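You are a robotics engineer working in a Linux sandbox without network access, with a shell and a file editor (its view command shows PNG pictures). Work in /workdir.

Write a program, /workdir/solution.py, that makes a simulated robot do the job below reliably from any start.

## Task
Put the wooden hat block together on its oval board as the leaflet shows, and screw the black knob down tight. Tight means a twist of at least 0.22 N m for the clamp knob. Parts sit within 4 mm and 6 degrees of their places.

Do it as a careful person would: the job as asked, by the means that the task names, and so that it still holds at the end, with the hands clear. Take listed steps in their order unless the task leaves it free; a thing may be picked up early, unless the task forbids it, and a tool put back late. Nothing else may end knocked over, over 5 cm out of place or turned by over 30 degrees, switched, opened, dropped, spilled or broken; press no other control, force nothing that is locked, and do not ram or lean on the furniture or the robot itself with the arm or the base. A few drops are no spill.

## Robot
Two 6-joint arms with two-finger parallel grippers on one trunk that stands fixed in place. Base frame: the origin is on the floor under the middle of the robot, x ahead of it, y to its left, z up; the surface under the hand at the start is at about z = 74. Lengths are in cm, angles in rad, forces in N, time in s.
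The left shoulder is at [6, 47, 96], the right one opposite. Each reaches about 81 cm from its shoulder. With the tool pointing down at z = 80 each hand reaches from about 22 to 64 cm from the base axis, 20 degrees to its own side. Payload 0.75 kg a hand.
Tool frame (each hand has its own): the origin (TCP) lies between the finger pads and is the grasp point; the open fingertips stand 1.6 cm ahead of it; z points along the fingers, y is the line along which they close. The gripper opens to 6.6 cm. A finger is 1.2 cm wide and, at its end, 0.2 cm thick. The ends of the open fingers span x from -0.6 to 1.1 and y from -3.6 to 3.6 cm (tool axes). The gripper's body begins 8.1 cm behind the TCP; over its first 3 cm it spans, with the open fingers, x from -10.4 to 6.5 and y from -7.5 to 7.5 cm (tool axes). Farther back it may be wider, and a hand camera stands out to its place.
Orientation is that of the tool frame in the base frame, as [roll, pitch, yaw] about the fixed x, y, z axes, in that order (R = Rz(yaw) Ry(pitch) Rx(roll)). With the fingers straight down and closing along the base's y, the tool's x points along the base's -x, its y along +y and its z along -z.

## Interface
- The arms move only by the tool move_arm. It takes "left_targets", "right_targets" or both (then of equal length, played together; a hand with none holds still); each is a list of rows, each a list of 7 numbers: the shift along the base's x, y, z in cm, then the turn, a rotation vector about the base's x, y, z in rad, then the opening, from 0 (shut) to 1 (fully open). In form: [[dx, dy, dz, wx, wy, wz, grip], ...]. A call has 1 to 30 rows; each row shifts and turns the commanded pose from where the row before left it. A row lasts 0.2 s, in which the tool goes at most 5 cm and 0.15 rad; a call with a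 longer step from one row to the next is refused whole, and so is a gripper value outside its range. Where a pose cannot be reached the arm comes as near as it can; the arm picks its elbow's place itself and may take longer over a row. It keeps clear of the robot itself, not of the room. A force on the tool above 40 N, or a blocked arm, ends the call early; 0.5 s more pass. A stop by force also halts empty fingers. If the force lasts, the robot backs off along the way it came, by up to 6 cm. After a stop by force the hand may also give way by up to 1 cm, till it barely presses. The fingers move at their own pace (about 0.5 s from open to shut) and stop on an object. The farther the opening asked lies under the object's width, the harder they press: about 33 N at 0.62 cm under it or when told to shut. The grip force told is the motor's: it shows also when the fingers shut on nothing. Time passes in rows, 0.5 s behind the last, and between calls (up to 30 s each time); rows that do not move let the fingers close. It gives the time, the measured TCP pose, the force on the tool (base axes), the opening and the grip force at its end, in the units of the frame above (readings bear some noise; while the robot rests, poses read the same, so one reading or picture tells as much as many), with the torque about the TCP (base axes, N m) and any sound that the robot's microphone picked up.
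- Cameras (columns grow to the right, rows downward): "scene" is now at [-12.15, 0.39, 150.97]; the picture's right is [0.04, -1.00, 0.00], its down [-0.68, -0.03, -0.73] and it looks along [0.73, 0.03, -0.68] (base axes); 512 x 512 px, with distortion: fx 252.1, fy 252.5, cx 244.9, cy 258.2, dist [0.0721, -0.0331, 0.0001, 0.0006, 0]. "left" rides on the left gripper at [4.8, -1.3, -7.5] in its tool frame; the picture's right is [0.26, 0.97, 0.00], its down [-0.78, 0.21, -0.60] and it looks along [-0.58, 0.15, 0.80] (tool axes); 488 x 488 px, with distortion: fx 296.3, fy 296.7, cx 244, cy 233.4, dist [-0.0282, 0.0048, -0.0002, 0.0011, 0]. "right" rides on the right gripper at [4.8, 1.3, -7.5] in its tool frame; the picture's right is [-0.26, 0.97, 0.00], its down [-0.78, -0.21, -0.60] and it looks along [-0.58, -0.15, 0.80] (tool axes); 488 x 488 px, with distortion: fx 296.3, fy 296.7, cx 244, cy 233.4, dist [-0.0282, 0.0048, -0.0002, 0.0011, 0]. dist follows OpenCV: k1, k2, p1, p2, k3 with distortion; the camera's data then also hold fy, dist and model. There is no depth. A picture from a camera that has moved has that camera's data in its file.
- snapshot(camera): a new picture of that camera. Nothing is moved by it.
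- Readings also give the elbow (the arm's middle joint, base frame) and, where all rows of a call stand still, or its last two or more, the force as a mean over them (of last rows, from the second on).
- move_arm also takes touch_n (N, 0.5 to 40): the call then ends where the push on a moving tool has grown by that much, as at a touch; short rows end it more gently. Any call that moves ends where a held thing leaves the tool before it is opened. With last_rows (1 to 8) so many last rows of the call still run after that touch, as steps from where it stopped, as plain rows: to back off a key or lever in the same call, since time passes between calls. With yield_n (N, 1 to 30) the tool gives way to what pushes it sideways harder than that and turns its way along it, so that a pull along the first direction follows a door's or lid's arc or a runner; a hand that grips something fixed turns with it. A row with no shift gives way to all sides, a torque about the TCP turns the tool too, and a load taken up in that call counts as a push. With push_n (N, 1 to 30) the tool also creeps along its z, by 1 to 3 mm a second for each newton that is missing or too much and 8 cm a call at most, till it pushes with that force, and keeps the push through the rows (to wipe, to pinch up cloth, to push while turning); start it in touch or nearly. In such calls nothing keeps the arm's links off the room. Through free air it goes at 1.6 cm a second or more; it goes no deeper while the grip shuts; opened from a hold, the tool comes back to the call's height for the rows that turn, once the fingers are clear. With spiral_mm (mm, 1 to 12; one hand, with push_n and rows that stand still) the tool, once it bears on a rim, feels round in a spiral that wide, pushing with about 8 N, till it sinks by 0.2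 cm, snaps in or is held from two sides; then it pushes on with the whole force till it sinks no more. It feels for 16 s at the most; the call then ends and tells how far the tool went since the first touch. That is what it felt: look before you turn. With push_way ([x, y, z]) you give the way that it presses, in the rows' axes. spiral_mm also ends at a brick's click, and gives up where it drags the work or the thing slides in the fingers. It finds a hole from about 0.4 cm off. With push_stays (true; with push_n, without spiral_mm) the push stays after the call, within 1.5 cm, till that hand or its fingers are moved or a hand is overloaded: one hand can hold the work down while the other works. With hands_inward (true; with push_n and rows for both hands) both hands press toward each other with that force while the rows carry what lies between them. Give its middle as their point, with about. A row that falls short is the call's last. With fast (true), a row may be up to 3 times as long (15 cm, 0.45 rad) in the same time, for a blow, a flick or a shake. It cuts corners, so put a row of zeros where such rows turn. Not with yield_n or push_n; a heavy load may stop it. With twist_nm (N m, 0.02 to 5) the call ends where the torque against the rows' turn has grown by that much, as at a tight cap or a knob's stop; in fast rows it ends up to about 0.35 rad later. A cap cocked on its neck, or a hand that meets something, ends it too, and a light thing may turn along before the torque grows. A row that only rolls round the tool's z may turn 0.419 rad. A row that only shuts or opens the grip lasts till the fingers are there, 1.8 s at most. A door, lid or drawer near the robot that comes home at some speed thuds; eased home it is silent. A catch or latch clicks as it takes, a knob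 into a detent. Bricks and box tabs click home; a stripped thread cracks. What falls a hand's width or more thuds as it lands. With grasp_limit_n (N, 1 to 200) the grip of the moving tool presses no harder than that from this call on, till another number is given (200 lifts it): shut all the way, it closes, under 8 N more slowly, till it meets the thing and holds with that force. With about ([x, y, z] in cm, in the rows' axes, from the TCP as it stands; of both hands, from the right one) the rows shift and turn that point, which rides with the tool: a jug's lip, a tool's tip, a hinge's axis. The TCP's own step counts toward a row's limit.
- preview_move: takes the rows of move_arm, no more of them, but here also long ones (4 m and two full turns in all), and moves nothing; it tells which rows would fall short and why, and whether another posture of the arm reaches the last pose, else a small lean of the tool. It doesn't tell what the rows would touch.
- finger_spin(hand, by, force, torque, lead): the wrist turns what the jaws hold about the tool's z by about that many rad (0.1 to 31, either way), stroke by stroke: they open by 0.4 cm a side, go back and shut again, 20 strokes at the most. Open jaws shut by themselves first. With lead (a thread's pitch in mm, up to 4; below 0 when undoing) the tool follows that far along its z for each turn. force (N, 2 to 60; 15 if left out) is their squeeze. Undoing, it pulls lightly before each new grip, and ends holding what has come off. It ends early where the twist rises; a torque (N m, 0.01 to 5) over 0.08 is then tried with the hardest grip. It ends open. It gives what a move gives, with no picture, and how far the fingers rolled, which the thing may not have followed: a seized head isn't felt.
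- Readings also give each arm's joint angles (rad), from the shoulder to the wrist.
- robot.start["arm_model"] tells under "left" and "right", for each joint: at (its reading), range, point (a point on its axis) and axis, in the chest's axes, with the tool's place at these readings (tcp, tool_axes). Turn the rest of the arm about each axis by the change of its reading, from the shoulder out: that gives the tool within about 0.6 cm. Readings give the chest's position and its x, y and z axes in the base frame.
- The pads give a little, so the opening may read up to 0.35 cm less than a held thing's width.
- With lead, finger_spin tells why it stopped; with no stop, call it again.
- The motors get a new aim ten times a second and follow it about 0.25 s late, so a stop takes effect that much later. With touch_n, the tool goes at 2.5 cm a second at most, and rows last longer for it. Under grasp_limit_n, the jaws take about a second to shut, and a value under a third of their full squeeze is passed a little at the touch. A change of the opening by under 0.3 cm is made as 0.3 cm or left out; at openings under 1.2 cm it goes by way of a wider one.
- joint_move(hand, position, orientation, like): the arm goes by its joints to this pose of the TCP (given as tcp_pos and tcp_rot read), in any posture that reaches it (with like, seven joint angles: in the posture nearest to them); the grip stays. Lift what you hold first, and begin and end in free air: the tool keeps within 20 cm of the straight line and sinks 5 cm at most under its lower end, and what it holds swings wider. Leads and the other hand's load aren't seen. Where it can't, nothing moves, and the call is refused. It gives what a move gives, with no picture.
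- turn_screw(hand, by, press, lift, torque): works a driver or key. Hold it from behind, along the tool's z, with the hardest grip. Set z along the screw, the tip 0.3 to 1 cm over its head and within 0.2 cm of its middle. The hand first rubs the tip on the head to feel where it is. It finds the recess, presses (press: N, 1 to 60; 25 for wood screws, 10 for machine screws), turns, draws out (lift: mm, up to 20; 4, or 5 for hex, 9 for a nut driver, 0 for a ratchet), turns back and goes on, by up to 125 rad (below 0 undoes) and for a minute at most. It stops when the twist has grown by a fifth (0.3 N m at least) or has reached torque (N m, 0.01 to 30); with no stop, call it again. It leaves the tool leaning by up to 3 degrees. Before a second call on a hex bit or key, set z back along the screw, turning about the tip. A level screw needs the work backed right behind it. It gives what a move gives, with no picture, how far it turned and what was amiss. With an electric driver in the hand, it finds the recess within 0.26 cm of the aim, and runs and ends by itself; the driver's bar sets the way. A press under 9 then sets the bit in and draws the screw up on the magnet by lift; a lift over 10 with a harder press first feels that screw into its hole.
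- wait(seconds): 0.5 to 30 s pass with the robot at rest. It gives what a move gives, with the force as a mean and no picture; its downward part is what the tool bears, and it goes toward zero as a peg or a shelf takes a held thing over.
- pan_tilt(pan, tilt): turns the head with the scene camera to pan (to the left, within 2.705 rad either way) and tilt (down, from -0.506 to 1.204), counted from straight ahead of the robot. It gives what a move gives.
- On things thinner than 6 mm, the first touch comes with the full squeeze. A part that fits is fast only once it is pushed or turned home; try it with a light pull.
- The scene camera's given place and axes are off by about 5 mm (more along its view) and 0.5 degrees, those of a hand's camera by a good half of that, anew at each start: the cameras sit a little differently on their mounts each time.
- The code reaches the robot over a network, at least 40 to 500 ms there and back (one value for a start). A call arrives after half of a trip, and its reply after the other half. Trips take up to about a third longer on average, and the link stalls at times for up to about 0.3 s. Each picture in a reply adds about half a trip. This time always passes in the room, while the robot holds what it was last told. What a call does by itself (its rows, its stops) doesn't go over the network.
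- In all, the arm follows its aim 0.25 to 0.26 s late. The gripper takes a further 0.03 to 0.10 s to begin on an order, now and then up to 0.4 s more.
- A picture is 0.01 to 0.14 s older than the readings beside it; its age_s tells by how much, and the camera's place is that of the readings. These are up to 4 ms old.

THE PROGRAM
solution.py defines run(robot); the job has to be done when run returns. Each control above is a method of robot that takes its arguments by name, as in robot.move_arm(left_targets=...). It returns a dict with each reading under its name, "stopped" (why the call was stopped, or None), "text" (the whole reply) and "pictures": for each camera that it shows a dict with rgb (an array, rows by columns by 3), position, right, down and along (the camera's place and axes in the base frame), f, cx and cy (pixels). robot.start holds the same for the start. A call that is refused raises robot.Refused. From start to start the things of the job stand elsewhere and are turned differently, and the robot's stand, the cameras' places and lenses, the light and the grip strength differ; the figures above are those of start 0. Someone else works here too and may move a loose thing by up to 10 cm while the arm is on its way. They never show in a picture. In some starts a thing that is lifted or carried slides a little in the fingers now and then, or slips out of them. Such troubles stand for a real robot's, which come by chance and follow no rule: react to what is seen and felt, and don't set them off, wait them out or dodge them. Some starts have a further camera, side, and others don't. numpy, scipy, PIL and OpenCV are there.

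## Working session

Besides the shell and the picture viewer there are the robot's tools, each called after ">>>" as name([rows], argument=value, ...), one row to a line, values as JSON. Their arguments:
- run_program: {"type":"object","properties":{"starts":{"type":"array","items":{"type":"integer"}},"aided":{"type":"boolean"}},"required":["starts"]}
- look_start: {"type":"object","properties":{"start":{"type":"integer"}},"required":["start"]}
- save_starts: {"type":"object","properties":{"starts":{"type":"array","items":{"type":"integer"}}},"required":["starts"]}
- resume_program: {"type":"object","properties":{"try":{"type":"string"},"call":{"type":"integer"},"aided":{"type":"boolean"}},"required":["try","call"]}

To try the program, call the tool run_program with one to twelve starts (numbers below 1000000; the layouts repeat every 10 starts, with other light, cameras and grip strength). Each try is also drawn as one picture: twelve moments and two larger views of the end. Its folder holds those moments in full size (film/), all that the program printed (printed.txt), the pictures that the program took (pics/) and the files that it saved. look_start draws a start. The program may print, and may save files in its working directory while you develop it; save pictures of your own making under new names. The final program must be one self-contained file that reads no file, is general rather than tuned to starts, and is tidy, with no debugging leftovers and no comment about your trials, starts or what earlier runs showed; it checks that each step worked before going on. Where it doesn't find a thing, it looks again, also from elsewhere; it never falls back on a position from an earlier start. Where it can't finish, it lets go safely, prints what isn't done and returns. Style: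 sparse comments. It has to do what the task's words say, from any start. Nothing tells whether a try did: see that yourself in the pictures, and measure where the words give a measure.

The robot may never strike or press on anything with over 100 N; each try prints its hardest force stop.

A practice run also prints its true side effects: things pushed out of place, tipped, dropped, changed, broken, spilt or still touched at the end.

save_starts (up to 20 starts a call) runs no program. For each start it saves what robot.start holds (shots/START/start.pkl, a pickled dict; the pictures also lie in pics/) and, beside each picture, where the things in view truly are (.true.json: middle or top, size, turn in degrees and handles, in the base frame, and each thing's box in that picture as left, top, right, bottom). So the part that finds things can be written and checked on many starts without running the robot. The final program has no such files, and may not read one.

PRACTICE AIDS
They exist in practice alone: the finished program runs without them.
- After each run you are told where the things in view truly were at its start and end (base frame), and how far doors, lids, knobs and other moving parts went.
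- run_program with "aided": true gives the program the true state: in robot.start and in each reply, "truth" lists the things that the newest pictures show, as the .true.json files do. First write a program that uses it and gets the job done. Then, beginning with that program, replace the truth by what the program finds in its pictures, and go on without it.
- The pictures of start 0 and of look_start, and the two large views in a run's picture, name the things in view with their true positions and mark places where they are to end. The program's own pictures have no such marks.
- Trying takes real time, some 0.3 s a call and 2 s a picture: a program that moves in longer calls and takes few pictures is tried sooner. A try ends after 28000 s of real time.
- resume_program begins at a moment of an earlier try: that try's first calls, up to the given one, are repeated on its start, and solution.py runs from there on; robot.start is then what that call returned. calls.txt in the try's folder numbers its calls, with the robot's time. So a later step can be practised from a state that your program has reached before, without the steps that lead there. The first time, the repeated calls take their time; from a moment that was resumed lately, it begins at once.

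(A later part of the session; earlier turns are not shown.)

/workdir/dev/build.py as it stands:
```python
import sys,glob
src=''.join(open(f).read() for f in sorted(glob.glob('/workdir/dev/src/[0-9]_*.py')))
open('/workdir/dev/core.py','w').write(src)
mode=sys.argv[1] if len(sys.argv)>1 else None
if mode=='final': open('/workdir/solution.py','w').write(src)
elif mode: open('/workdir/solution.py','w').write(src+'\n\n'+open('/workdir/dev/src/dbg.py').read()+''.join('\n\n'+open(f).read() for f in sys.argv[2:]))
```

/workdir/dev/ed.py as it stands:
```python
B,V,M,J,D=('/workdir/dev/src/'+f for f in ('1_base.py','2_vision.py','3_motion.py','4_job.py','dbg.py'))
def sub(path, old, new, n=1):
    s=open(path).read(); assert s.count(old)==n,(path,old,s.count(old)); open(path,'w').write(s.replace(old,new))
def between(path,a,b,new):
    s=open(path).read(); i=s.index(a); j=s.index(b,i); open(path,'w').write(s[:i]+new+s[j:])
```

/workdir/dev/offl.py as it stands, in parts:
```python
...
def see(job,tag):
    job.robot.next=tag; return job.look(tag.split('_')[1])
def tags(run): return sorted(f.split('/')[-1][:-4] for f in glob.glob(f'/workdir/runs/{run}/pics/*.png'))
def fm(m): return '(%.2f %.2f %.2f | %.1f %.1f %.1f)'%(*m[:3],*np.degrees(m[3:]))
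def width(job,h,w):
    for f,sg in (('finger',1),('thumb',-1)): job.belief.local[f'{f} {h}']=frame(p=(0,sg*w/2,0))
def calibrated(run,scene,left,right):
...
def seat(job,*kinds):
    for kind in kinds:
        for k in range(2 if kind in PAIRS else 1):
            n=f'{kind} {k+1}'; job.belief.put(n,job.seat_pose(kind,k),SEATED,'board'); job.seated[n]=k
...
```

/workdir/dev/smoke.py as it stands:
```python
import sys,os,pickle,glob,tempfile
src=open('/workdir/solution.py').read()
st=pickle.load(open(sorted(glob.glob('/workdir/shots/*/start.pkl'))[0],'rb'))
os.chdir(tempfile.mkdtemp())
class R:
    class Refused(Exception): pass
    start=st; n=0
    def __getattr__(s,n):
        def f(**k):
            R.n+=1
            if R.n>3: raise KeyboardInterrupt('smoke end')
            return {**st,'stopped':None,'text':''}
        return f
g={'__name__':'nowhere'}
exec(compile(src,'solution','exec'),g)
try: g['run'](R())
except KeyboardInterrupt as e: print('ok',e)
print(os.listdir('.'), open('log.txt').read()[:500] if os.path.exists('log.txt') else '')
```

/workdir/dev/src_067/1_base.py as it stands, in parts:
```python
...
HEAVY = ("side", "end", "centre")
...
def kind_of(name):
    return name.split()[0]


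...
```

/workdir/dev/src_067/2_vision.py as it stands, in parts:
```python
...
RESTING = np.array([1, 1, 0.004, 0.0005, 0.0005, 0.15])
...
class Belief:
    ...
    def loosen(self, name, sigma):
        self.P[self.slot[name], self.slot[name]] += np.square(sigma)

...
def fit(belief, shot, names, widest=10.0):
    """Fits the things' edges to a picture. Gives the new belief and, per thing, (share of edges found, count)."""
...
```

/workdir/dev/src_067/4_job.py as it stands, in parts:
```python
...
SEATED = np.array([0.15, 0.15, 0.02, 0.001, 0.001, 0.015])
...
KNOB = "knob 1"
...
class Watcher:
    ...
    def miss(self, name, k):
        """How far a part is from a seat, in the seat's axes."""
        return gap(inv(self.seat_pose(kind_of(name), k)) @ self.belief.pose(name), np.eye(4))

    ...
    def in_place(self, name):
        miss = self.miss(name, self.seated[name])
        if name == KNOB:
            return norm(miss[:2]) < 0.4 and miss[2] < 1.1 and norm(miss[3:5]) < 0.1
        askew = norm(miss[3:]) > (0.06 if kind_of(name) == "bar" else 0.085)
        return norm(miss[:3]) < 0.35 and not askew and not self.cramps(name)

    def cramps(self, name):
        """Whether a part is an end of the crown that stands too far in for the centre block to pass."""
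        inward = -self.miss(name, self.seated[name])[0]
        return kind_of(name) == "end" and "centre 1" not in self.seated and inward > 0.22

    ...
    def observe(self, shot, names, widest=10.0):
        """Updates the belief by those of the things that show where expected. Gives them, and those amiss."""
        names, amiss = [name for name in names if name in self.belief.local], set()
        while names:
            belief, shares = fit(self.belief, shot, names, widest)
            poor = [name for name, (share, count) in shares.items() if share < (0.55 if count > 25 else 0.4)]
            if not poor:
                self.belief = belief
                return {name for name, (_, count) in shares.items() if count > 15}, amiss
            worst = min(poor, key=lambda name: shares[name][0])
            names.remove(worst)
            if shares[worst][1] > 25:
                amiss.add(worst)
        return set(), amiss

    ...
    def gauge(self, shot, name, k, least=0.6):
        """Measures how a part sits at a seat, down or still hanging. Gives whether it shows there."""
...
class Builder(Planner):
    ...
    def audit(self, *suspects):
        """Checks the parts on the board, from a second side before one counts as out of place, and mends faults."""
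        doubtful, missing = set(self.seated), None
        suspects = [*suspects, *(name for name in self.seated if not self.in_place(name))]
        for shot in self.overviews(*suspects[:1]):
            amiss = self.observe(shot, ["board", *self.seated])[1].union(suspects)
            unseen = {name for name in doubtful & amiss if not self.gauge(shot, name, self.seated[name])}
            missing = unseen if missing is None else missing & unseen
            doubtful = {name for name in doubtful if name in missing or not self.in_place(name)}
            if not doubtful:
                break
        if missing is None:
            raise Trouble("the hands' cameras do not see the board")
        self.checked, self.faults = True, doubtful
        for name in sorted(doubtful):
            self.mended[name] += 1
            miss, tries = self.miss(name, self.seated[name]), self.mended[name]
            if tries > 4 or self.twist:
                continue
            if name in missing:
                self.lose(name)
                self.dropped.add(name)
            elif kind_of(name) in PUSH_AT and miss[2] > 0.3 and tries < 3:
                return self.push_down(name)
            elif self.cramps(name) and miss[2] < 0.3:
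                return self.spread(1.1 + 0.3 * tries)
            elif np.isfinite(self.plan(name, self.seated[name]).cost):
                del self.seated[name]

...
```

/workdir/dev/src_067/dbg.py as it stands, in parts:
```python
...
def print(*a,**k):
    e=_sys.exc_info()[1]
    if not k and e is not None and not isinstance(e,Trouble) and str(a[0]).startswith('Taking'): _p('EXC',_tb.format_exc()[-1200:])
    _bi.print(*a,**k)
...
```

```bash
cd /workdir/dev; cat > r64.py <<'EOF'
from offl import *
run='067_start64'
job=calibrated(run,'076_scene',['031','033','037','041'],['078','081','083','085'])
seat(job,'long','short','side','end','centre')
def show(tag,names,loosen=0):
    s=see(job,tag)
    if loosen:
        for o in job.seated: job.belief.loosen(o,SEATED*(0.3 if kind_of(o) in HEAVY else .05))
    job.belief.loosen('board',RESTING*.1)
    sh=fit(job.belief,s,names)[1]; seen,amiss=job.observe(s,names)
    print(tag,'centre',sh.get('centre 1'),fm(job.miss('centre 1',0)),'in place',job.in_place('centre 1'),amiss,'board' in seen)
    return s
s=show('411_right',['board',*job.seated]); print(job.gauge(s,'centre 1',0),fm(job.miss('centre 1',0)))
seat(job,'bar'); s=show('441_left',['board',*job.seated]); job.gauge(s,'bar 1',0)
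show('443_scene',['board',*job.seated]); show('445_left',['board',*job.seated])
for t in '456_left 458_left 462_left 465_left 468_left'.split():
    for o in job.seated: job.belief.loosen(o,SEATED*(0.3 if kind_of(o) in HEAVY else .05))
seat(job,'knob'); s=see(job,'471_left'); job.gauge(s,KNOB,0)
for t in [t for t in tags(run) if int(t[:3])>=471]:
    if 'left' in t and int(t[:3])<712: width(job,'left',5.6); job.belief.loosen(KNOB,(0,0,.08,0,0,0))
    s=show(t,['board',*job.seated])
    if t in('714_left','717_right'):
        b=copy.deepcopy(job.belief); print('  gauge',job.gauge(s,'centre 1',0),fm(job.miss('centre 1',0))); job.belief=b
EOF
python r64.py 2>&1 | cut -c1-170
```

```text
031 False 033 True 037 True 041 True 078 True 081 True 083 True 085 True 
411_right centre (np.float64(0.9955554439893198), np.float64(66.0)) (-0.12 0.12 -0.00 | -0.0 -0.0 1.0) in place True set() False
True (-0.12 0.10 -0.01 | -0.0 -0.0 1.3)
441_left centre None (-0.12 0.10 -0.01 | -0.0 -0.0 1.3) in place True set() False
443_scene centre None (-0.13 0.10 -0.01 | -0.0 -0.0 1.4) in place True set() True
445_left centre None (-0.12 0.11 -0.01 | -0.0 -0.0 1.4) in place True set() True
471_left centre (np.float64(0.9786159632777686), np.float64(12.2)) (-0.12 0.18 -0.00 | 0.0 -0.0 1.9) in place True set() False
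474_scene centre None (-0.12 0.18 -0.00 | 0.0 -0.0 1.9) in place True set() True
476_left centre None (-0.12 0.18 -0.00 | 0.0 -0.0 2.0) in place True set() False
498_left centre (np.float64(1.0), np.float64(5.4)) (-0.12 0.18 -0.00 | 0.0 -0.0 2.0) in place True set() False
521_left centre (np.float64(0.9317858914746516), np.float64(9.4)) (-0.12 0.19 -0.01 | 0.0 -0.0 2.0) in place True set() False
544_left centre (np.float64(1.0), np.float64(6.0)) (-0.11 0.19 -0.01 | 0.0 -0.0 1.9) in place True set() False
566_left centre None (-0.11 0.19 -0.01 | 0.0 -0.0 1.9) in place True set() False
590_left centre None (-0.11 0.19 -0.01 | 0.0 -0.0 1.9) in place True set() False
614_left centre (np.float64(0.9821010369604009), np.float64(8.0)) (-0.11 0.20 -0.01 | 0.0 -0.0 1.9) in place True set() False
638_left centre (np.float64(0.9635708008549619), np.float64(9.0)) (-0.12 0.21 -0.01 | 0.0 -0.0 1.8) in place True set() False
646_left centre None (-0.12 0.21 -0.01 | 0.0 -0.0 1.8) in place True set() False
655_left centre None (-0.12 0.21 -0.01 | 0.0 -0.0 1.8) in place True set() False
664_left centre None (-0.12 0.21 -0.01 | 0.0 -0.0 1.8) in place True set() False
673_left centre (np.float64(0.9323522180402664), np.float64(10.0)) (-0.12 0.22 -0.01 | 0.0 -0.0 1.9) in place True set() False
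683_left centre None (-0.12 0.23 -0.01 | 0.0 -0.0 1.9) in place True set() False
686_left centre None (-0.12 0.23 -0.01 | 0.0 -0.0 1.9) in place True set() False
694_left centre None (-0.12 0.23 -0.01 | 0.0 -0.0 1.9) in place True set() False
702_left centre None (-0.12 0.23 -0.01 | 0.0 -0.0 1.9) in place True set() False
710_left centre None (-0.12 0.23 -0.01 | 0.0 -0.0 1.9) in place True set() False
712_scene centre None (-0.12 0.22 -0.01 | 0.0 -0.0 1.9) in place True set() True
714_left centre None (-0.12 0.23 -0.00 | 0.0 -0.0 1.9) in place True set() True
  gauge True (-0.00 0.35 1.55 | -0.2 0.1 0.7)
717_right centre None (-0.12 0.23 -0.00 | 0.0 -0.0 2.0) in place True set() True
  gauge True (-0.18 0.34 1.55 | -0.2 -0.1 0.7)
719_scene centre None (-0.12 0.23 -0.00 | 0.0 -0.0 2.0) in place True set() True
```

```bash
cd /workdir; for a in "58 190 221" "63 235 282" "67 185 231" "67 375 412" "67 705 734"; do set -- $a; echo "== $a"; awk -v a=$2 -v b=$3 '$1>=a&&$1<=b{printf "%s:%s%s ",$1,$2,($4=="snapshot"?"S":($4=="joint_move"?"J":""))}' runs/067_start$1/calls.txt; echo; done; head -3 runs/067_start58/calls.txt; cat runs/067_start67/printed.txt
```

```text
== 58 190 221
190:421.1 191:421.3S 192:428.3 193:430.6 194:430.8S 195:434.3 196:435.9 197:437.2 198:438.3 199:439.4 200:440.5 201:443.6 202:443.8S 203:445.3 204:446.4 205:447.5 206:450.8 207:451.9 208:455.0 209:455.2S 210:457.9 211:458.1S 212:459.6 213:460.7 214:463.0 215:463.2S 216:465.5 217:467.6 218:467.8S 219:474.0 220:475.0J 221:475.2S 
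== 63 235 282
235:496.5 236:500.9 237:501.0S 238:509.5 239:510.4 240:510.5S 241:512.3 242:515.5 243:515.7S 244:519.0 245:522.3 246:524.9 247:526.4 248:527.4 249:528.7 250:529.9 251:530.1S 252:537.8 253:538.9 254:539.9 255:541.4 256:541.5S 257:544.6 258:547.9 259:551.2 260:551.3S 261:552.8 262:553.9 263:554.9 264:556.0 265:559.2 266:562.5 267:562.6S 268:566.0 269:569.3 270:569.5S 271:572.1 272:572.3S 273:573.7 274:574.8 275:577.0 276:577.2S 277:579.7 278:581.7 279:581.9S 280:587.3 281:588.2J 282:588.4S 
== 67 185 231
185:412.6S 186:414.4 187:417.7 188:417.8S 189:421.2 190:423.8 191:425.3 192:426.3 193:427.6 194:428.9 195:429.0S 196:430.4 197:431.4 198:432.5 199:434.4 200:439.6 201:439.8S 202:443.2 203:446.5 204:449.8 205:449.9S 206:453.4 207:456.6 208:457.7 209:460.8 210:460.9S 211:462.3 212:463.4 213:464.4 214:465.5 215:466.5 216:467.6 217:470.9 218:474.1 219:474.3S 220:476.9 221:477.0S 222:478.5 223:481.2 224:481.3S 225:483.0 226:485.1 227:485.2S 228:492.5 229:496.4 230:497.3J 231:497.5S 
== 67 375 412
375:788.8 376:790.8 377:792.3 378:793.9 379:794.1S 380:801.3 381:802.7 382:802.9S 383:806.5 384:809.8 385:809.9S 386:813.4 387:813.5S 388:816.3 389:816.4S 390:819.8 391:821.4 392:823.0 393:824.7 394:824.9S 395:826.6 396:828.8 397:828.9S 398:836.1 399:839.4 400:839.5S 401:843.8 402:843.9S 403:845.9 404:849.2 405:849.3S 406:852.7 407:854.5 408:856.0 409:858.0 410:862.6 411:863.5J 412:863.7S 
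== 67 705 734
705:1413.9S 706:1417.4 707:1420.8 708:1422.9 709:1424.4 710:1425.6 711:1427.3 712:1429.6 713:1431.5 714:1431.6S 715:1435.2 716:1438.5 717:1440.5 718:1442.0 719:1443.3 720:1445.5 721:1447.0 722:1448.9 723:1449.0S 724:1452.5 725:1454.6 726:1456.0 727:1457.3 728:1459.6 729:1461.0 730:1462.9 731:1463.0S 732:1468.6 733:1469.6J 734:1469.7S 
1 1.6 s move_arm
2 5.0 s move_arm
3 6.0 s joint_move
Taking it up afresh: the crease bar left the fingers.
The hat block is together, and the knob resisted 0.49 N m.
```

```bash
cd /workdir/dev; cat > e3.py <<'EOF'
from ed import *
sub(J,'''    def cramps(self, name):
''','''    def covered(self, name):
        """Whether a part is hidden under the bar, so that pictures tell no more about it."""
        return kind_of(name) == "centre" and name in self.seated and "bar 1" in self.seated

    def cramps(self, name):
''')
sub(J,'''        names, amiss = [name for name in names if name in self.belief.local], set()
''','''        names, amiss = [name for name in names if name in self.belief.local and not self.covered(name)], set()
''')
sub(J,'''        doubtful, missing = set(self.seated), None
        suspects = [*suspects, *(name for name in self.seated if not self.in_place(name))]
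''','''        doubtful, missing = {name for name in self.seated if not self.covered(name)}, None
        suspects = [*suspects, *(name for name in self.seated if name in doubtful and not self.in_place(name))]
''')
EOF
python e3.py; rm e3.py; python build.py; python r64.py 2>&1 | cut -c1-20,21-200 | sed -E 's/centre (None|\(np[^)]*\)[^)]*\)\))//' | tail -8
cd /workdir; python - <<'EOF'
import cv2,glob,numpy as np
rows=[]
for s,calls in ((58,(191,194,202,209,211)),(63,(243,251,256,260,267)),(67,(188,195,201,205,210)),(67,(402,405,412,723,731))):
    snaps=[int(l.split()[0]) for l in open(f'runs/067_start{s}/calls.txt') if 'snapshot' in l]
    ps=[p for p in sorted(glob.glob(f'runs/067_start{s}/pics/*.png')) if '/000_' not in p]; assert len(ps)==len(snaps)
    row=[]
    for c in calls:
        im=cv2.resize(cv2.imread(ps[snaps.index(c)]),(300,300)); cv2.putText(im,f'{s}:{c}',(5,22),0,.7,(0,255,255),2); row.append(im)
    rows.append(np.hstack(row))
cv2.imwrite('/tmp/stops.png',np.vstack(rows))
EOF
```

```text
702_left  (-0.12 0.11 -0.01 | -0.0 -0.0 1.4) in place True set() False
710_left  (-0.12 0.11 -0.01 | -0.0 -0.0 1.4) in place True set() False
712_scene  (-0.12 0.11 -0.01 | -0.0 -0.0 1.4) in place True set() True
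714_left  (-0.11 0.11 -0.01 | -0.0 -0.0 1.4) in place True set() True
  gauge False (-0.11 0.11 -0.01 | -0.0 -0.0 1.4)
717_right  (-0.12 0.11 -0.01 | -0.0 -0.0 1.4) in place True set() True
  gauge False (-0.12 0.11 -0.01 | -0.0 -0.0 1.4)
719_scene  (-0.12 0.11 -0.01 | -0.0 -0.0 1.4) in place True set() True
```

View /tmp/stops.png

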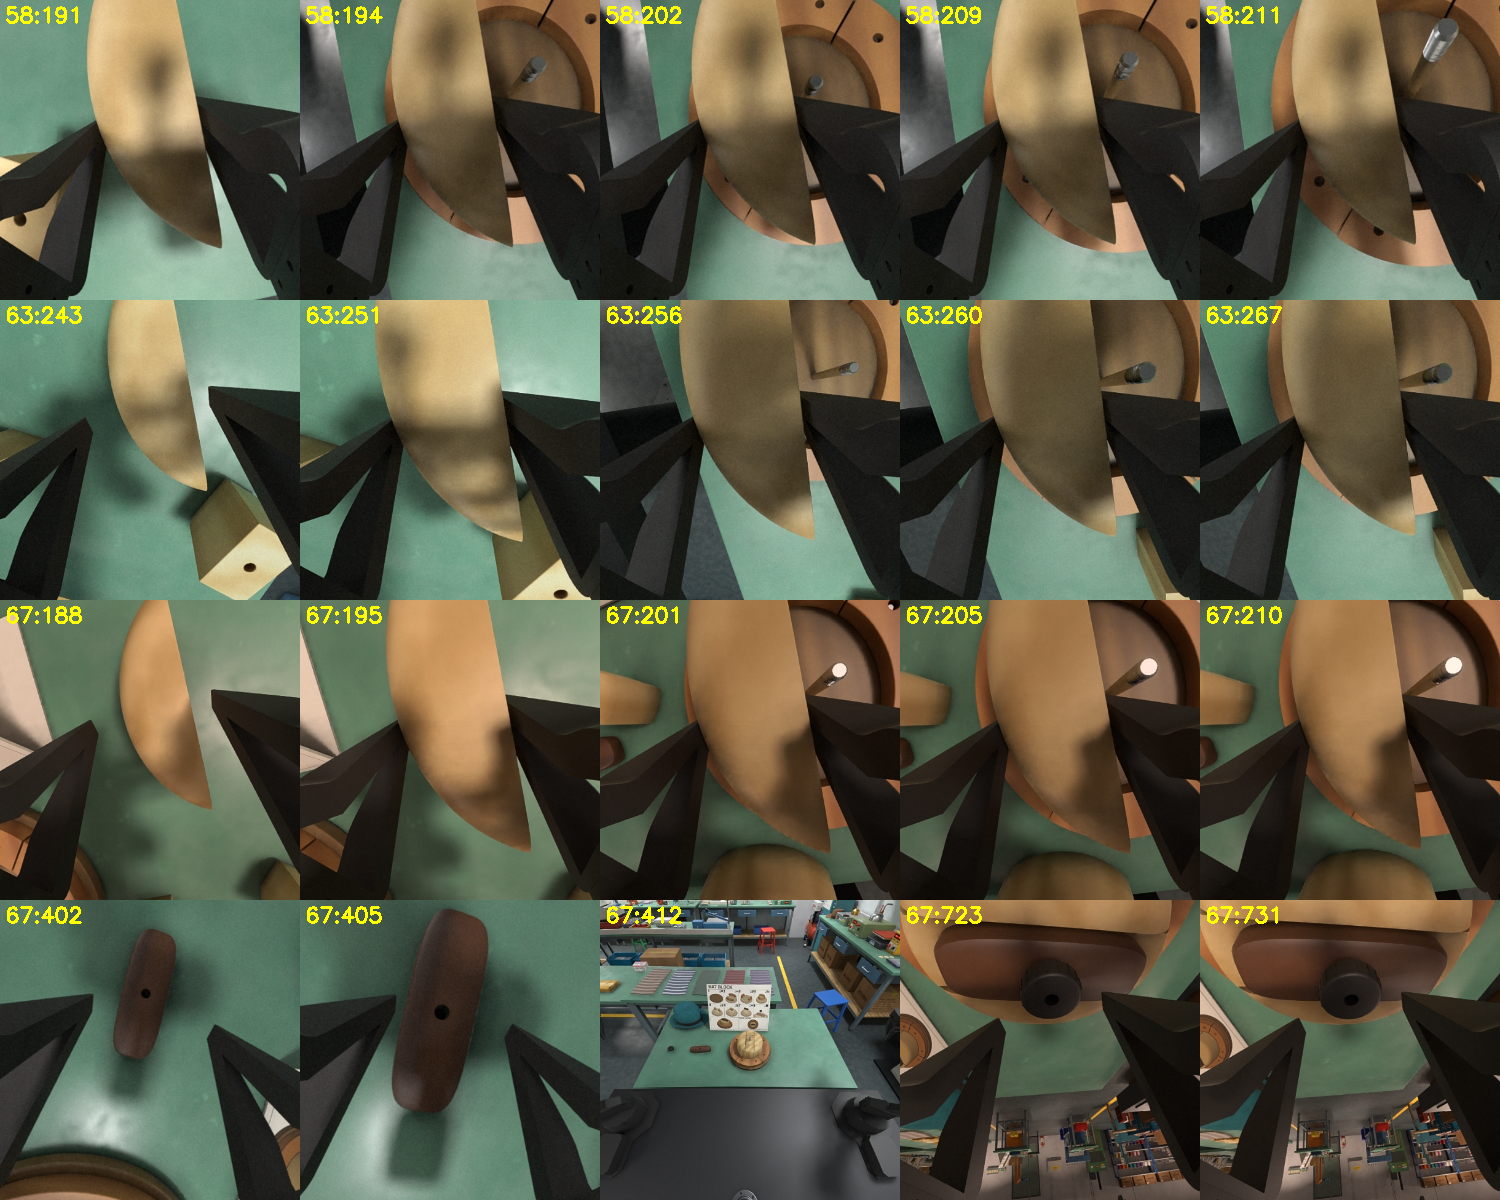

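```bash
cd /workdir/dev; python build.py final; awk 'length>120' ../solution.py; python smoke.py; (python mock.py 0 3 > /tmp/m1.txt & python mock.py 6 9 > /tmp/m2.txt; wait); cat /tmp/m1.txt /tmp/m2.txt | cut -c1-60; diff final_067.py ../solution.py; cp ../solution.py final_068.py; rm -rf src_068; cp -r src src_068; md5sum ../solution.py
```

```text
ok smoke end
[] 
0 robot 701s looks 129 cpu 32s OK ['short 2(41 -19)>(38 -13)
3 robot 654s looks 124 cpu 29s OK ['side 1(63 35)>(61 40)', 
6 robot 542s looks 109 cpu 18s OK ['l/41 lean 0']
9 robot 697s looks 129 cpu 31s OK ['long 2(36 -21)>(35 -10)'
1272a1273,1276
>     def covered(self, name):
>         """Whether a part is hidden under the bar, so that pictures tell no more about it."""
>         return kind_of(name) == "centre" and name in self.seated and "bar 1" in self.seated
> 
1302c1306
<         names, amiss = [name for name in names if name in self.belief.local], set()
---
>         names, amiss = [name for name in names if name in self.belief.local and not self.covered(name)], set()
2112,2113c2116,2117
<         doubtful, missing = set(self.seated), None
<         suspects = [*suspects, *(name for name in self.seated if not self.in_place(name))]
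---
>         doubtful, missing = {name for name in self.seated if not self.covered(name)}, None
>         suspects = [*suspects, *(name for name in self.seated if name in doubtful and not self.in_place(name))]
3c84a7f9da4d8b21ee0a2ebdfa208b4c  ../solution.py
```

>>> run_program(starts=[75,79,65,66,68,69,70,71,72,73,74,77])

```text
start 75: the program ran to its end; ended at 1639 s after 761 calls; force stops 0; side effects: none; picture: runs/069_start75/film.png
truly, at the start (base frame, cm): block board middle [49.6, 6.3, 80.8], turned -88.0 degrees; long brim piece middle [33.6, 38.5, 75.1], turned 93.0 degrees; long brim piece middle [34.6, -29.3, 75.1], turned 89.0 degrees; short brim piece middle [43.5, 34.0, 75.1], turned 2.0 degrees; short brim piece middle [45.1, -24.7, 75.1], turned -179.0 degrees; crown side piece middle [64.7, 53.0, 78.6], turned 73.0 degrees; crown side piece middle [59.7, -19.2, 78.6], turned 37.0 degrees; crown end piece middle [66.0, 33.8, 78.2], turned -110.0 degrees; crown end piece middle [69.2, 6.1, 78.2], turned 29.0 degrees; centre block middle [60.8, -36.3, 78.2], turned 25.0 degrees; dark crease bar middle [55.9, 34.3, 75.0], turned -68.0 degrees; clamp knob middle [47.8, 51.1, 75.0], turned 83.0 degrees
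truly, at the end (base frame, cm): block board middle [49.7, 6.2, 80.8], turned -88.0 degrees; long brim piece middle [58.5, 6.6, 76.9], turned 92.0 degrees; long brim piece middle [40.9, 5.9, 76.9], turned -88.0 degrees; short brim piece middle [49.3, 16.9, 76.9], turned 92.0 degrees; short brim piece middle [50.0, -4.4, 76.9], turned -88.0 degrees; crown side piece middle [44.4, 6.0, 80.4], turned -88.0 degrees; crown side piece middle [54.9, 6.4, 80.4], turned 92.0 degrees; crown end piece middle [49.9, -0.3, 80.0], turned -88.0 degrees; crown end piece middle [49.4, 12.9, 80.0], turned 93.0 degrees; centre block middle [49.6, 6.3, 80.0], turned 92.0 degrees; dark crease bar middle [49.7, 6.1, 85.2], turned 92.0 degrees; clamp knob middle [49.7, 6.2, 87.2], turned 151.0 degrees
Taking it up afresh: the short brim piece left the fingers.
Taking it up afresh: the short brim piece left the fingers.
The hat block is together, and the knob resisted 0.61 N m.

start 79: the program ran to its end; ended at 1855 s after 851 calls; force stops 0; side effects: none; picture: runs/069_start79/film.png
truly, at the start (base frame, cm): block board middle [50.5, 15.0, 80.8], turned -90.0 degrees; long brim piece middle [44.9, 60.0, 75.1], turned 167.0 degrees; long brim piece middle [35.6, -21.0, 75.1], turned -97.0 degrees; short brim piece middle [43.8, 40.6, 75.1], turned 178.0 degrees; short brim piece middle [49.5, -28.7, 75.1], turned 167.0 degrees; crown side piece middle [63.6, 49.2, 78.6], turned -105.0 degrees; crown side piece middle [68.2, -27.1, 78.6], turned -160.0 degrees; crown end piece middle [69.7, 32.1, 78.2], turned 10.0 degrees; crown end piece middle [65.4, -5.4, 78.2], turned -59.0 degrees; centre block middle [49.4, -9.3, 78.2], turned 81.0 degrees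; dark crease bar middle [53.6, 42.8, 75.0], turned -88.0 degrees; clamp knob middle [32.5, 33.4, 75.0], turned 170.0 degrees
truly, at the end (base frame, cm): block board middle [54.8, 16.0, 80.8], turned -87.0 degrees; long brim piece middle [46.0, 15.7, 76.9], turned -87.0 degrees; long brim piece middle [63.6, 16.5, 76.9], turned 93.0 degrees; short brim piece middle [54.3, 26.7, 76.9], turned 93.0 degrees; short brim piece middle [55.3, 5.4, 76.9], turned -87.0 degrees; crown side piece middle [60.0, 16.3, 80.4], turned 93.0 degrees; crown side piece middle [49.6, 15.8, 80.4], turned -87.0 degrees; crown end piece middle [55.4, 9.5, 80.0], turned -87.0 degrees; crown end piece middle [54.5, 22.6, 80.0], turned 94.0 degrees; centre block middle [54.9, 16.0, 80.0], turned -87.0 degrees; dark crease bar middle [54.9, 16.0, 85.2], turned 93.0 degrees; clamp knob middle [54.8, 16.0, 87.2], turned 2.0 degrees
Taking it up afresh: the left hand's camera does not see the board.
The hat block is together, and the knob resisted 0.46 N m.

start 65: the program ran to its end; ended at 1841 s after 827 calls; force stops 0; side effects: none; picture: runs/069_start65/film.png
truly, at the start (base frame, cm): block board middle [49.6, 6.3, 80.8], turned -88.0 degrees; long brim piece middle [33.6, 38.5, 75.1], turned 93.0 degrees; long brim piece middle [34.6, -29.3, 75.1], turned 89.0 degrees; short brim piece middle [43.5, 34.0, 75.1], turned 2.0 degrees; short brim piece middle [45.1, -24.7, 75.1], turned -179.0 degrees; crown side piece middle [64.7, 53.0, 78.6], turned 73.0 degrees; crown side piece middle [59.7, -19.2, 78.6], turned 37.0 degrees; crown end piece middle [66.0, 33.8, 78.2], turned -110.0 degrees; crown end piece middle [69.2, 6.1, 78.2], turned 29.0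 degrees; centre block middle [60.8, -36.3, 78.2], turned 25.0 degrees; dark crease bar middle [55.9, 34.3, 75.0], turned -68.0 degrees; clamp knob middle [47.8, 51.1, 75.0], turned 83.0 degrees
truly, at the end (base frame, cm): block board middle [49.6, 6.3, 80.8], turned -88.0 degrees; long brim piece middle [58.3, 6.6, 76.9], turned 92.0 degrees; long brim piece middle [40.8, 6.0, 76.9], turned -88.0 degrees; short brim piece middle [49.2, 17.0, 76.9], turned 92.0 degrees; short brim piece middle [49.9, -4.3, 76.9], turned -88.0 degrees; crown side piece middle [44.3, 6.1, 80.4], turned -87.0 degrees; crown side piece middle [54.8, 6.5, 80.4], turned 92.0 degrees; crown end piece middle [50.0, -0.2, 80.0], turned -88.0 degrees; crown end piece middle [49.3, 13.0, 80.0], turned 93.0 degrees; dark crease bar middle [49.6, 6.4, 85.2], turned 92.0 degrees; clamp knob middle [49.6, 6.3, 87.2], turned 147.0 degrees
Taking it up afresh: the long brim piece left the fingers.
Taking it up afresh: the long brim piece left the fingers.
Taking it up afresh: the crown side piece left the fingers.
Taking it up afresh: the crown end piece sits oddly in the fingers.
The hat block is together, and the knob resisted 0.55 N m.

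start 66: the program ran to its end; ended at 1498 s after 781 calls; force stops 0; side effects: none; picture: runs/069_start66/film.png
truly, at the start (base frame, cm): block board middle [44.5, 7.6, 80.8], turned -91.0 degrees; long brim piece middle [29.4, 41.7, 75.1], turned -87.0 degrees; long brim piece middle [31.0, -24.6, 75.1], turned -98.0 degrees; short brim piece middle [39.3, 32.7, 75.1], turned -177.0 degrees; short brim piece middle [50.1, -18.7, 75.1], turned 47.0 degrees; crown side piece middle [59.4, 46.2, 78.6], turned -98.0 degrees; crown side piece middle [67.8, -24.9, 78.6], turned -104.0 degrees; crown end piece middle [41.8, 51.7, 78.2], turned 93.0 degrees; crown end piece middle [63.7, 10.7, 78.2], turned -123.0 degrees; centre block middle [46.8, -37.2, 78.2], turned 55.0 degrees; dark crease bar middle [49.3, 40.4, 75.0], turned -104.0 degrees; clamp knob middle [51.7, 27.4, 75.0], turned -144.0 degrees
truly, at the end (base frame, cm): block board middle [44.5, 7.5, 80.8], turned -91.0 degrees; long brim piece middle [53.3, 7.4, 76.9], turned 89.0 degrees; long brim piece middle [35.8, 7.7, 76.9], turned -92.0 degrees; short brim piece middle [44.6, 18.3, 76.9], turned 89.0 degrees; short brim piece middle [44.2, -3.2, 76.9], turned -91.0 degrees; crown side piece middle [49.7, 7.5, 80.4], turned 89.0 degrees; crown side piece middle [39.4, 7.4, 80.4], turned -91.0 degrees; crown end piece middle [44.6, 14.2, 80.0], turned 89.0 degrees; crown end piece middle [44.3, 1.0, 80.0], turned -91.0 degrees; dark crease bar middle [44.5, 7.5, 85.2], turned 89.0 degrees; clamp knob middle [44.5, 7.5, 87.2], turned -17.0 degrees
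Taking it up afresh: the centre block is not where it was.
Taking it up afresh: the centre block is not where it was.
Taking it up afresh: the centre block does not go in.
Taking it up afresh: the centre block sits oddly in the fingers.
Taking it up afresh: the centre block is not where it was.
The hat block is together, and the knob resisted 0.62 N m.

start 68: the program ran to its end; ended at 1557 s after 730 calls; force stops 1, the hardest at 40 N; side effects: none; picture: runs/069_start68/film.png
truly, at the start (base frame, cm): block board middle [42.3, 15.1, 80.8], turned -91.0 degrees; long brim piece middle [30.6, 44.7, 75.1], turned -86.0 degrees; long brim piece middle [31.3, -15.1, 75.1], turned -100.0 degrees; short brim piece middle [40.9, 41.7, 75.1], turned -177.0 degrees; short brim piece middle [51.4, -8.0, 75.1], turned 99.0 degrees; crown side piece middle [61.6, 48.1, 78.6], turned 96.0 degrees; crown side piece middle [55.4, -23.1, 78.6], turned -98.0 degrees; crown end piece middle [61.9, 25.4, 78.2], turned -63.0 degrees; crown end piece middle [75.8, -22.8, 78.2], turned -170.0 degrees; centre block middle [44.7, -27.7, 78.2], turned 56.0 degrees; dark crease bar middle [52.6, 48.4, 75.0], turned -92.0 degrees; clamp knob middle [39.5, 63.9, 75.0], turned -178.0 degrees
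truly, at the end (base frame, cm): block board middle [42.4, 15.1, 80.8], turned -91.0 degrees; long brim piece middle [51.2, 14.9, 76.9], turned 89.0 degrees; long brim piece middle [33.6, 15.3, 76.9], turned -91.0 degrees; short brim piece middle [42.3, 4.4, 76.9], turned -91.0 degrees; short brim piece middle [42.5, 25.8, 76.9], turned 89.0 degrees; crown side piece middle [47.6, 15.0, 80.4], turned 90.0 degrees; crown side piece middle [37.1, 15.3, 80.4], turned -91.0 degrees; crown end piece middle [42.4, 8.4, 80.0], turned -90.0 degrees; crown end piece middle [42.6, 21.6, 80.0], turned 90.0 degrees; centre block middle [42.5, 15.0, 80.0], turned -90.0 degrees; dark crease bar middle [42.4, 15.1, 85.2], turned -91.0 degrees; clamp knob middle [42.4, 15.1, 87.2], turned 160.0 degrees
The hat block is together, and the knob resisted 0.45 N m.

start 69: the program ran to its end; ended at 1421 s after 742 calls; force stops 0; side effects: none; picture: runs/069_start69/film.png
truly, at the start (base frame, cm): block board middle [50.5, 15.0, 80.8], turned -90.0 degrees; long brim piece middle [44.9, 60.0, 75.1], turned 167.0 degrees; long brim piece middle [35.6, -21.0, 75.1], turned -97.0 degrees; short brim piece middle [43.8, 40.6, 75.1], turned 178.0 degrees; short brim piece middle [49.5, -28.7, 75.1], turned 167.0 degrees; crown side piece middle [63.6, 49.2, 78.6], turned -105.0 degrees; crown side piece middle [68.2, -27.1, 78.6], turned -160.0 degrees; crown end piece middle [69.7, 32.1, 78.2], turned 10.0 degrees; crown end piece middle [65.4, -5.4, 78.2], turned -59.0 degrees; centre block middle [49.4, -9.3, 78.2], turned 81.0 degrees; dark crease bar middle [53.6, 42.8, 75.0], turned -88.0 degrees; clamp knob middle [32.5, 33.4, 75.0], turned 170.0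 degrees
truly, at the end (base frame, cm): block board middle [50.5, 15.0, 80.8], turned -90.0 degrees; long brim piece middle [41.7, 15.1, 76.9], turned -90.0 degrees; long brim piece middle [59.3, 14.9, 76.9], turned 90.0 degrees; short brim piece middle [50.6, 4.3, 76.9], turned -90.0 degrees; short brim piece middle [50.5, 25.7, 76.9], turned 90.0 degrees; crown side piece middle [55.8, 15.0, 80.4], turned 91.0 degrees; crown side piece middle [45.3, 15.0, 80.4], turned -90.0 degrees; crown end piece middle [50.6, 21.7, 80.0], turned 90.0 degrees; crown end piece middle [50.6, 8.3, 80.0], turned -89.0 degrees; centre block middle [50.4, 15.0, 80.0], turned -89.0 degrees; dark crease bar middle [50.5, 14.9, 85.2], turned -89.0 degrees; clamp knob middle [50.5, 15.0, 87.2], turned -95.0 degrees
Taking it up afresh: the board is not where it was.
The hat block is together, and the knob resisted 0.45 N m.

start 70: the program ran to its end; ended at 2188 s after 1006 calls; force stops 0; side effects: none; picture: runs/069_start70/film.png
truly, at the start (base frame, cm): block board middle [46.6, 10.0, 80.8], turned 170.0 degrees; long brim piece middle [31.6, 38.8, 75.1], turned -90.0 degrees; long brim piece middle [31.0, -21.0, 75.1], turned -87.0 degrees; short brim piece middle [43.1, 38.8, 75.1], turned -174.0 degrees; short brim piece middle [41.2, -19.4, 75.1], turned -177.0 degrees; crown side piece middle [62.1, 47.4, 78.6], turned -94.0 degrees; crown side piece middle [51.6, -20.9, 78.6], turned -75.0 degrees; crown end piece middle [53.5, 31.6, 78.2], turned -132.0 degrees; crown end piece middle [62.4, -12.1, 78.2], turned -25.0 degrees; centre block middle [41.4, -41.5, 78.2], turned 80.0 degrees; dark crease bar middle [49.3, 59.5, 75.0], turned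 -165.0 degrees; clamp knob middle [44.9, 51.2, 75.0], turned 27.0 degrees
truly, at the end (base frame, cm): block board middle [46.6, 10.0, 80.8], turned 170.0 degrees; long brim piece middle [48.1, 18.6, 76.9], turned 170.0 degrees; long brim piece middle [45.2, 1.3, 76.9], turned -10.0 degrees; short brim piece middle [36.1, 11.8, 76.9], turned 170.0 degrees; short brim piece middle [57.1, 8.1, 76.9], turned -9.0 degrees; crown side piece middle [47.5, 15.1, 80.4], turned 170.0 degrees; crown side piece middle [45.8, 4.8, 80.4], turned -10.0 degrees; crown end piece middle [53.1, 8.6, 80.0], turned -10.0 degrees; crown end piece middle [39.9, 10.9, 80.0], turned 170.0 degrees; centre block middle [46.7, 10.0, 80.0], turned -10.0 degrees; dark crease bar middle [46.6, 10.0, 85.2], turned 169.0 degrees; clamp knob middle [46.6, 10.0, 87.2], turned 92.0 degrees
Taking it up afresh: the crown end piece sits oddly in the fingers.
Taking it up afresh: the crown end piece left the fingers.
Taking it up afresh: the crown end piece sits oddly in the fingers.
Taking it up afresh: the crown end piece is not where it was.
Taking it up afresh: a crown end piece is nowhere to be seen.
Taking it up afresh: a crown end piece is nowhere to be seen.
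Taking it up afresh: the crease bar sits oddly in the fingers.
Taking it up afresh: the crease bar left the fingers.
Not done: a crown end piece is not in its place.

start 71: the program ran to its end; ended at 1435 s after 674 calls; force stops 0; side effects: none; picture: runs/069_start71/film.png
truly, at the start (base frame, cm): block board middle [45.5, 0.0, 80.8], turned -90.0 degrees; long brim piece middle [31.7, 31.0, 75.1], turned -87.0 degrees; long brim piece middle [31.2, -34.4, 75.1], turned -94.0 degrees; short brim piece middle [42.6, 27.8, 75.1], turned -170.0 degrees; short brim piece middle [43.4, -26.9, 75.1], turned -155.0 degrees; crown side piece middle [60.8, 36.3, 78.6], turned -85.0 degrees; crown side piece middle [73.2, -27.6, 78.6], turned 7.0 degrees; crown end piece middle [64.4, 10.4, 78.2], turned -104.0 degrees; crown end piece middle [57.5, -21.4, 78.2], turned -68.0 degrees; centre block middle [58.0, -32.7, 78.2], turned 151.0 degrees; dark crease bar middle [56.6, 21.3, 75.0], turned 2.0 degrees; clamp knob middle [50.8, 35.7, 75.0], turned -86.0 degrees
truly, at the end (base frame, cm): block board middle [45.4, 0.1, 80.8], turned -90.0 degrees; long brim piece middle [36.6, 0.2, 76.9], turned -90.0 degrees; long brim piece middle [54.2, 0.1, 76.9], turned 90.0 degrees; short brim piece middle [45.4, 10.8, 76.9], turned 90.0 degrees; short brim piece middle [45.4, -10.5, 76.9], turned -90.0 degrees; crown side piece middle [40.2, 0.1, 80.4], turned -89.0 degrees; crown side piece middle [50.6, 0.3, 80.4], turned 91.0 degrees; crown end piece middle [45.4, 6.7, 80.0], turned 90.0 degrees; crown end piece middle [45.4, -6.4, 80.0], turned -89.0 degrees; dark crease bar middle [45.4, 0.2, 85.2], turned -90.0 degrees; clamp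 knob middle [45.4, 0.1, 87.2], turned -17.0 degrees
The hat block is together, and the knob resisted 0.49 N m.

start 72: the program ran to its end; ended at 1987 s after 973 calls; force stops 0; side effects: none; picture: runs/069_start72/film.png
truly, at the start (base frame, cm): block board middle [42.1, 6.5, 80.8], turned -177.0 degrees; long brim piece middle [30.0, 37.1, 75.1], turned -87.0 degrees; long brim piece middle [30.7, -24.6, 75.1], turned -87.0 degrees; short brim piece middle [41.6, 31.4, 75.1], turned 173.0 degrees; short brim piece middle [41.8, -21.8, 75.1], turned 176.0 degrees; crown side piece middle [57.0, 46.8, 78.6], turned 2.0 degrees; crown side piece middle [51.7, -27.1, 78.6], turned 94.0 degrees; crown end piece middle [54.1, 27.5, 78.2], turned -19.0 degrees; crown end piece middle [70.7, -25.9, 78.2], turned 12.0 degrees; centre block middle [45.2, -44.8, 78.2], turned -38.0 degrees; dark crease bar middle [54.3, 36.6, 75.0], turned 5.0 degrees; clamp knob middle [35.4, 53.5, 75.0], turned 75.0 degrees
truly, at the end (base frame, cm): block board middle [42.1, 6.5, 80.8], turned -177.0 degrees; long brim piece middle [41.6, 15.3, 76.9], turned -177.0 degrees; long brim piece middle [42.7, -2.3, 76.9], turned 3.0 degrees; short brim piece middle [52.8, 7.1, 76.9], turned 4.0 degrees; short brim piece middle [31.4, 5.9, 76.9], turned -177.0 degrees; crown side piece middle [41.9, 11.6, 80.4], turned -178.0 degrees; crown side piece middle [42.4, 1.3, 80.4], turned 2.0 degrees; crown end piece middle [35.5, 6.2, 80.0], turned -178.0 degrees; crown end piece middle [48.7, 6.6, 80.0], turned 2.0 degrees; dark crease bar middle [42.2, 6.5, 85.2], turned 2.0 degrees; clamp knob middle [42.1, 6.5, 87.2], turned -118.0 degrees
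Taking it up afresh: the crown end piece sits oddly in the fingers.
Taking it up afresh: the crown end piece does not go in.
Taking it up afresh: the crown end piece does not go in.
Taking it up afresh: the left arm does not reach.
Taking it up afresh: the crease bar left the fingers.
The hat block is together, and the knob resisted 0.42 N m.

start 73: the program ran to its end; ended at 1535 s after 776 calls; force stops 0; side effects: none; picture: runs/069_start73/film.png
truly, at the start (base frame, cm): block board middle [48.7, 4.5, 80.8], turned -91.0 degrees; long brim piece middle [35.3, 40.2, 75.1], turned -88.0 degrees; long brim piece middle [34.3, -28.3, 75.1], turned 99.0 degrees; short brim piece middle [44.9, 32.4, 75.1], turned -179.0 degrees; short brim piece middle [45.6, -21.0, 75.1], turned 176.0 degrees; crown side piece middle [63.0, 34.7, 78.6], turned -79.0 degrees; crown side piece middle [65.3, -30.6, 78.6], turned -150.0 degrees; crown end piece middle [69.6, 20.7, 78.2], turned -83.0 degrees; crown end piece middle [53.7, -17.8, 78.2], turned -90.0 degrees; centre block middle [54.1, -42.8, 78.2], turned 164.0 degrees; dark crease bar middle [53.5, 32.8, 75.0], turned -92.0 degrees; clamp knob middle [43.9, 48.1, 75.0], turned 77.0 degrees
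truly, at the end (base frame, cm): block board middle [48.6, 4.6, 80.8], turned -91.0 degrees; long brim piece middle [57.4, 4.4, 76.9], turned 89.0 degrees; long brim piece middle [39.9, 4.8, 76.9], turned -92.0 degrees; short brim piece middle [48.9, 15.3, 76.9], turned 89.0 degrees; short brim piece middle [48.4, -6.0, 76.9], turned -91.0 degrees; crown side piece middle [53.9, 4.5, 80.4], turned 89.0 degrees; crown side piece middle [43.5, 4.6, 80.4], turned -92.0 degrees; crown end piece middle [48.9, 11.2, 80.0], turned 89.0 degrees; crown end piece middle [48.5, -2.0, 80.0], turned -91.0 degrees; dark crease bar middle [48.6, 4.6, 85.2], turned 89.0 degrees; clamp knob middle [48.6, 4.6, 87.2], turned -122.0 degrees
Taking it up afresh: the long brim piece left the fingers.
Taking it up afresh: the centre block left the fingers.
The hat block is together, and the knob resisted 0.54 N m.

start 74: the program ran to its end; ended at 1483 s after 690 calls; force stops 0; side effects: none; picture: runs/069_start74/film.png
truly, at the start (base frame, cm): block board middle [45.5, 0.0, 80.8], turned -90.0 degrees; long brim piece middle [31.5, 30.1, 75.1], turned -79.0 degrees; long brim piece middle [30.7, -33.7, 75.1], turned -92.0 degrees; short brim piece middle [48.3, 49.8, 75.1], turned -9.0 degrees; short brim piece middle [45.2, -25.1, 75.1], turned -180.0 degrees; crown side piece middle [59.3, 34.1, 78.6], turned -106.0 degrees; crown side piece middle [61.4, -39.1, 78.6], turned 95.0 degrees; crown end piece middle [58.4, 19.4, 78.2], turned -79.0 degrees; crown end piece middle [59.3, -20.7, 78.2], turned -103.0 degrees; centre block middle [34.6, -50.4, 78.2], turned -20.0 degrees; dark crease bar middle [46.0, 24.2, 75.0], turned -129.0 degrees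; clamp knob middle [42.4, 35.6, 75.0], turned -167.0 degrees
truly, at the end (base frame, cm): block board middle [45.6, 0.1, 80.8], turned -90.0 degrees; long brim piece middle [36.8, 0.0, 76.9], turned -90.0 degrees; long brim piece middle [54.4, 0.2, 76.9], turned 90.0 degrees; short brim piece middle [45.6, 10.7, 76.9], turned 90.0 degrees; short brim piece middle [45.7, -10.6, 76.9], turned -90.0 degrees; crown side piece middle [40.3, 0.0, 80.4], turned -89.0 degrees; crown side piece middle [50.8, 0.1, 80.4], turned 90.0 degrees; crown end piece middle [45.4, 6.7, 80.0], turned 90.0 degrees; crown end piece middle [45.5, -6.4, 80.0], turned -89.0 degrees; centre block middle [45.6, 0.1, 80.0], turned -89.0 degrees; dark crease bar middle [45.6, 0.1, 85.2], turned -91.0 degrees; clamp knob middle [45.6, 0.1, 87.2], turned -67.0 degrees
The hat block is together, and the knob resisted 0.46 N m.

start 77: the program ran to its end; ended at 2078 s after 972 calls; force stops 0; side effects: none; picture: runs/069_start77/film.png
truly, at the start (base frame, cm): block board middle [48.0, -3.2, 80.8], turned 177.0 degrees; long brim piece middle [29.9, 35.5, 75.1], turned -89.0 degrees; long brim piece middle [31.6, -31.3, 75.1], turned -90.0 degrees; short brim piece middle [39.5, 25.2, 75.1], turned -179.0 degrees; short brim piece middle [56.4, -48.9, 75.1], turned -163.0 degrees; crown side piece middle [58.9, 32.4, 78.6], turned -91.0 degrees; crown side piece middle [68.3, -31.0, 78.6], turned 177.0 degrees; crown end piece middle [53.8, 16.7, 78.2], turned -124.0 degrees; crown end piece middle [42.9, -23.3, 78.2], turned 93.0 degrees; centre block middle [44.4, -40.9, 78.2], turned -130.0 degrees; dark crease bar middle [48.6, 28.6, 75.0], turned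 -89.0 degrees; clamp knob middle [48.7, 47.4, 75.0], turned 45.0 degrees
truly, at the end (base frame, cm): block board middle [46.2, -4.7, 80.8], turned 176.0 degrees; long brim piece middle [46.8, 4.0, 76.9], turned 175.0 degrees; long brim piece middle [45.4, -13.4, 76.9], turned -4.0 degrees; short brim piece middle [35.5, -3.8, 76.9], turned 176.0 degrees; short brim piece middle [56.7, -5.5, 76.9], turned -4.0 degrees; crown side piece middle [45.5, -9.9, 80.4], turned -6.0 degrees; crown side piece middle [46.3, 0.4, 80.4], turned 176.0 degrees; crown end piece middle [39.5, -4.2, 80.0], turned 176.0 degrees; crown end piece middle [52.7, -5.3, 80.0], turned -4.0 degrees; dark crease bar middle [46.1, -4.7, 85.2], turned 176.0 degrees; clamp knob middle [46.2, -4.7, 87.2], turned 90.0 degrees
Taking it up afresh: the long brim piece left the fingers.
Taking it up afresh: the centre block does not go in.
The hat block is together, and the knob resisted 0.35 N m.
```

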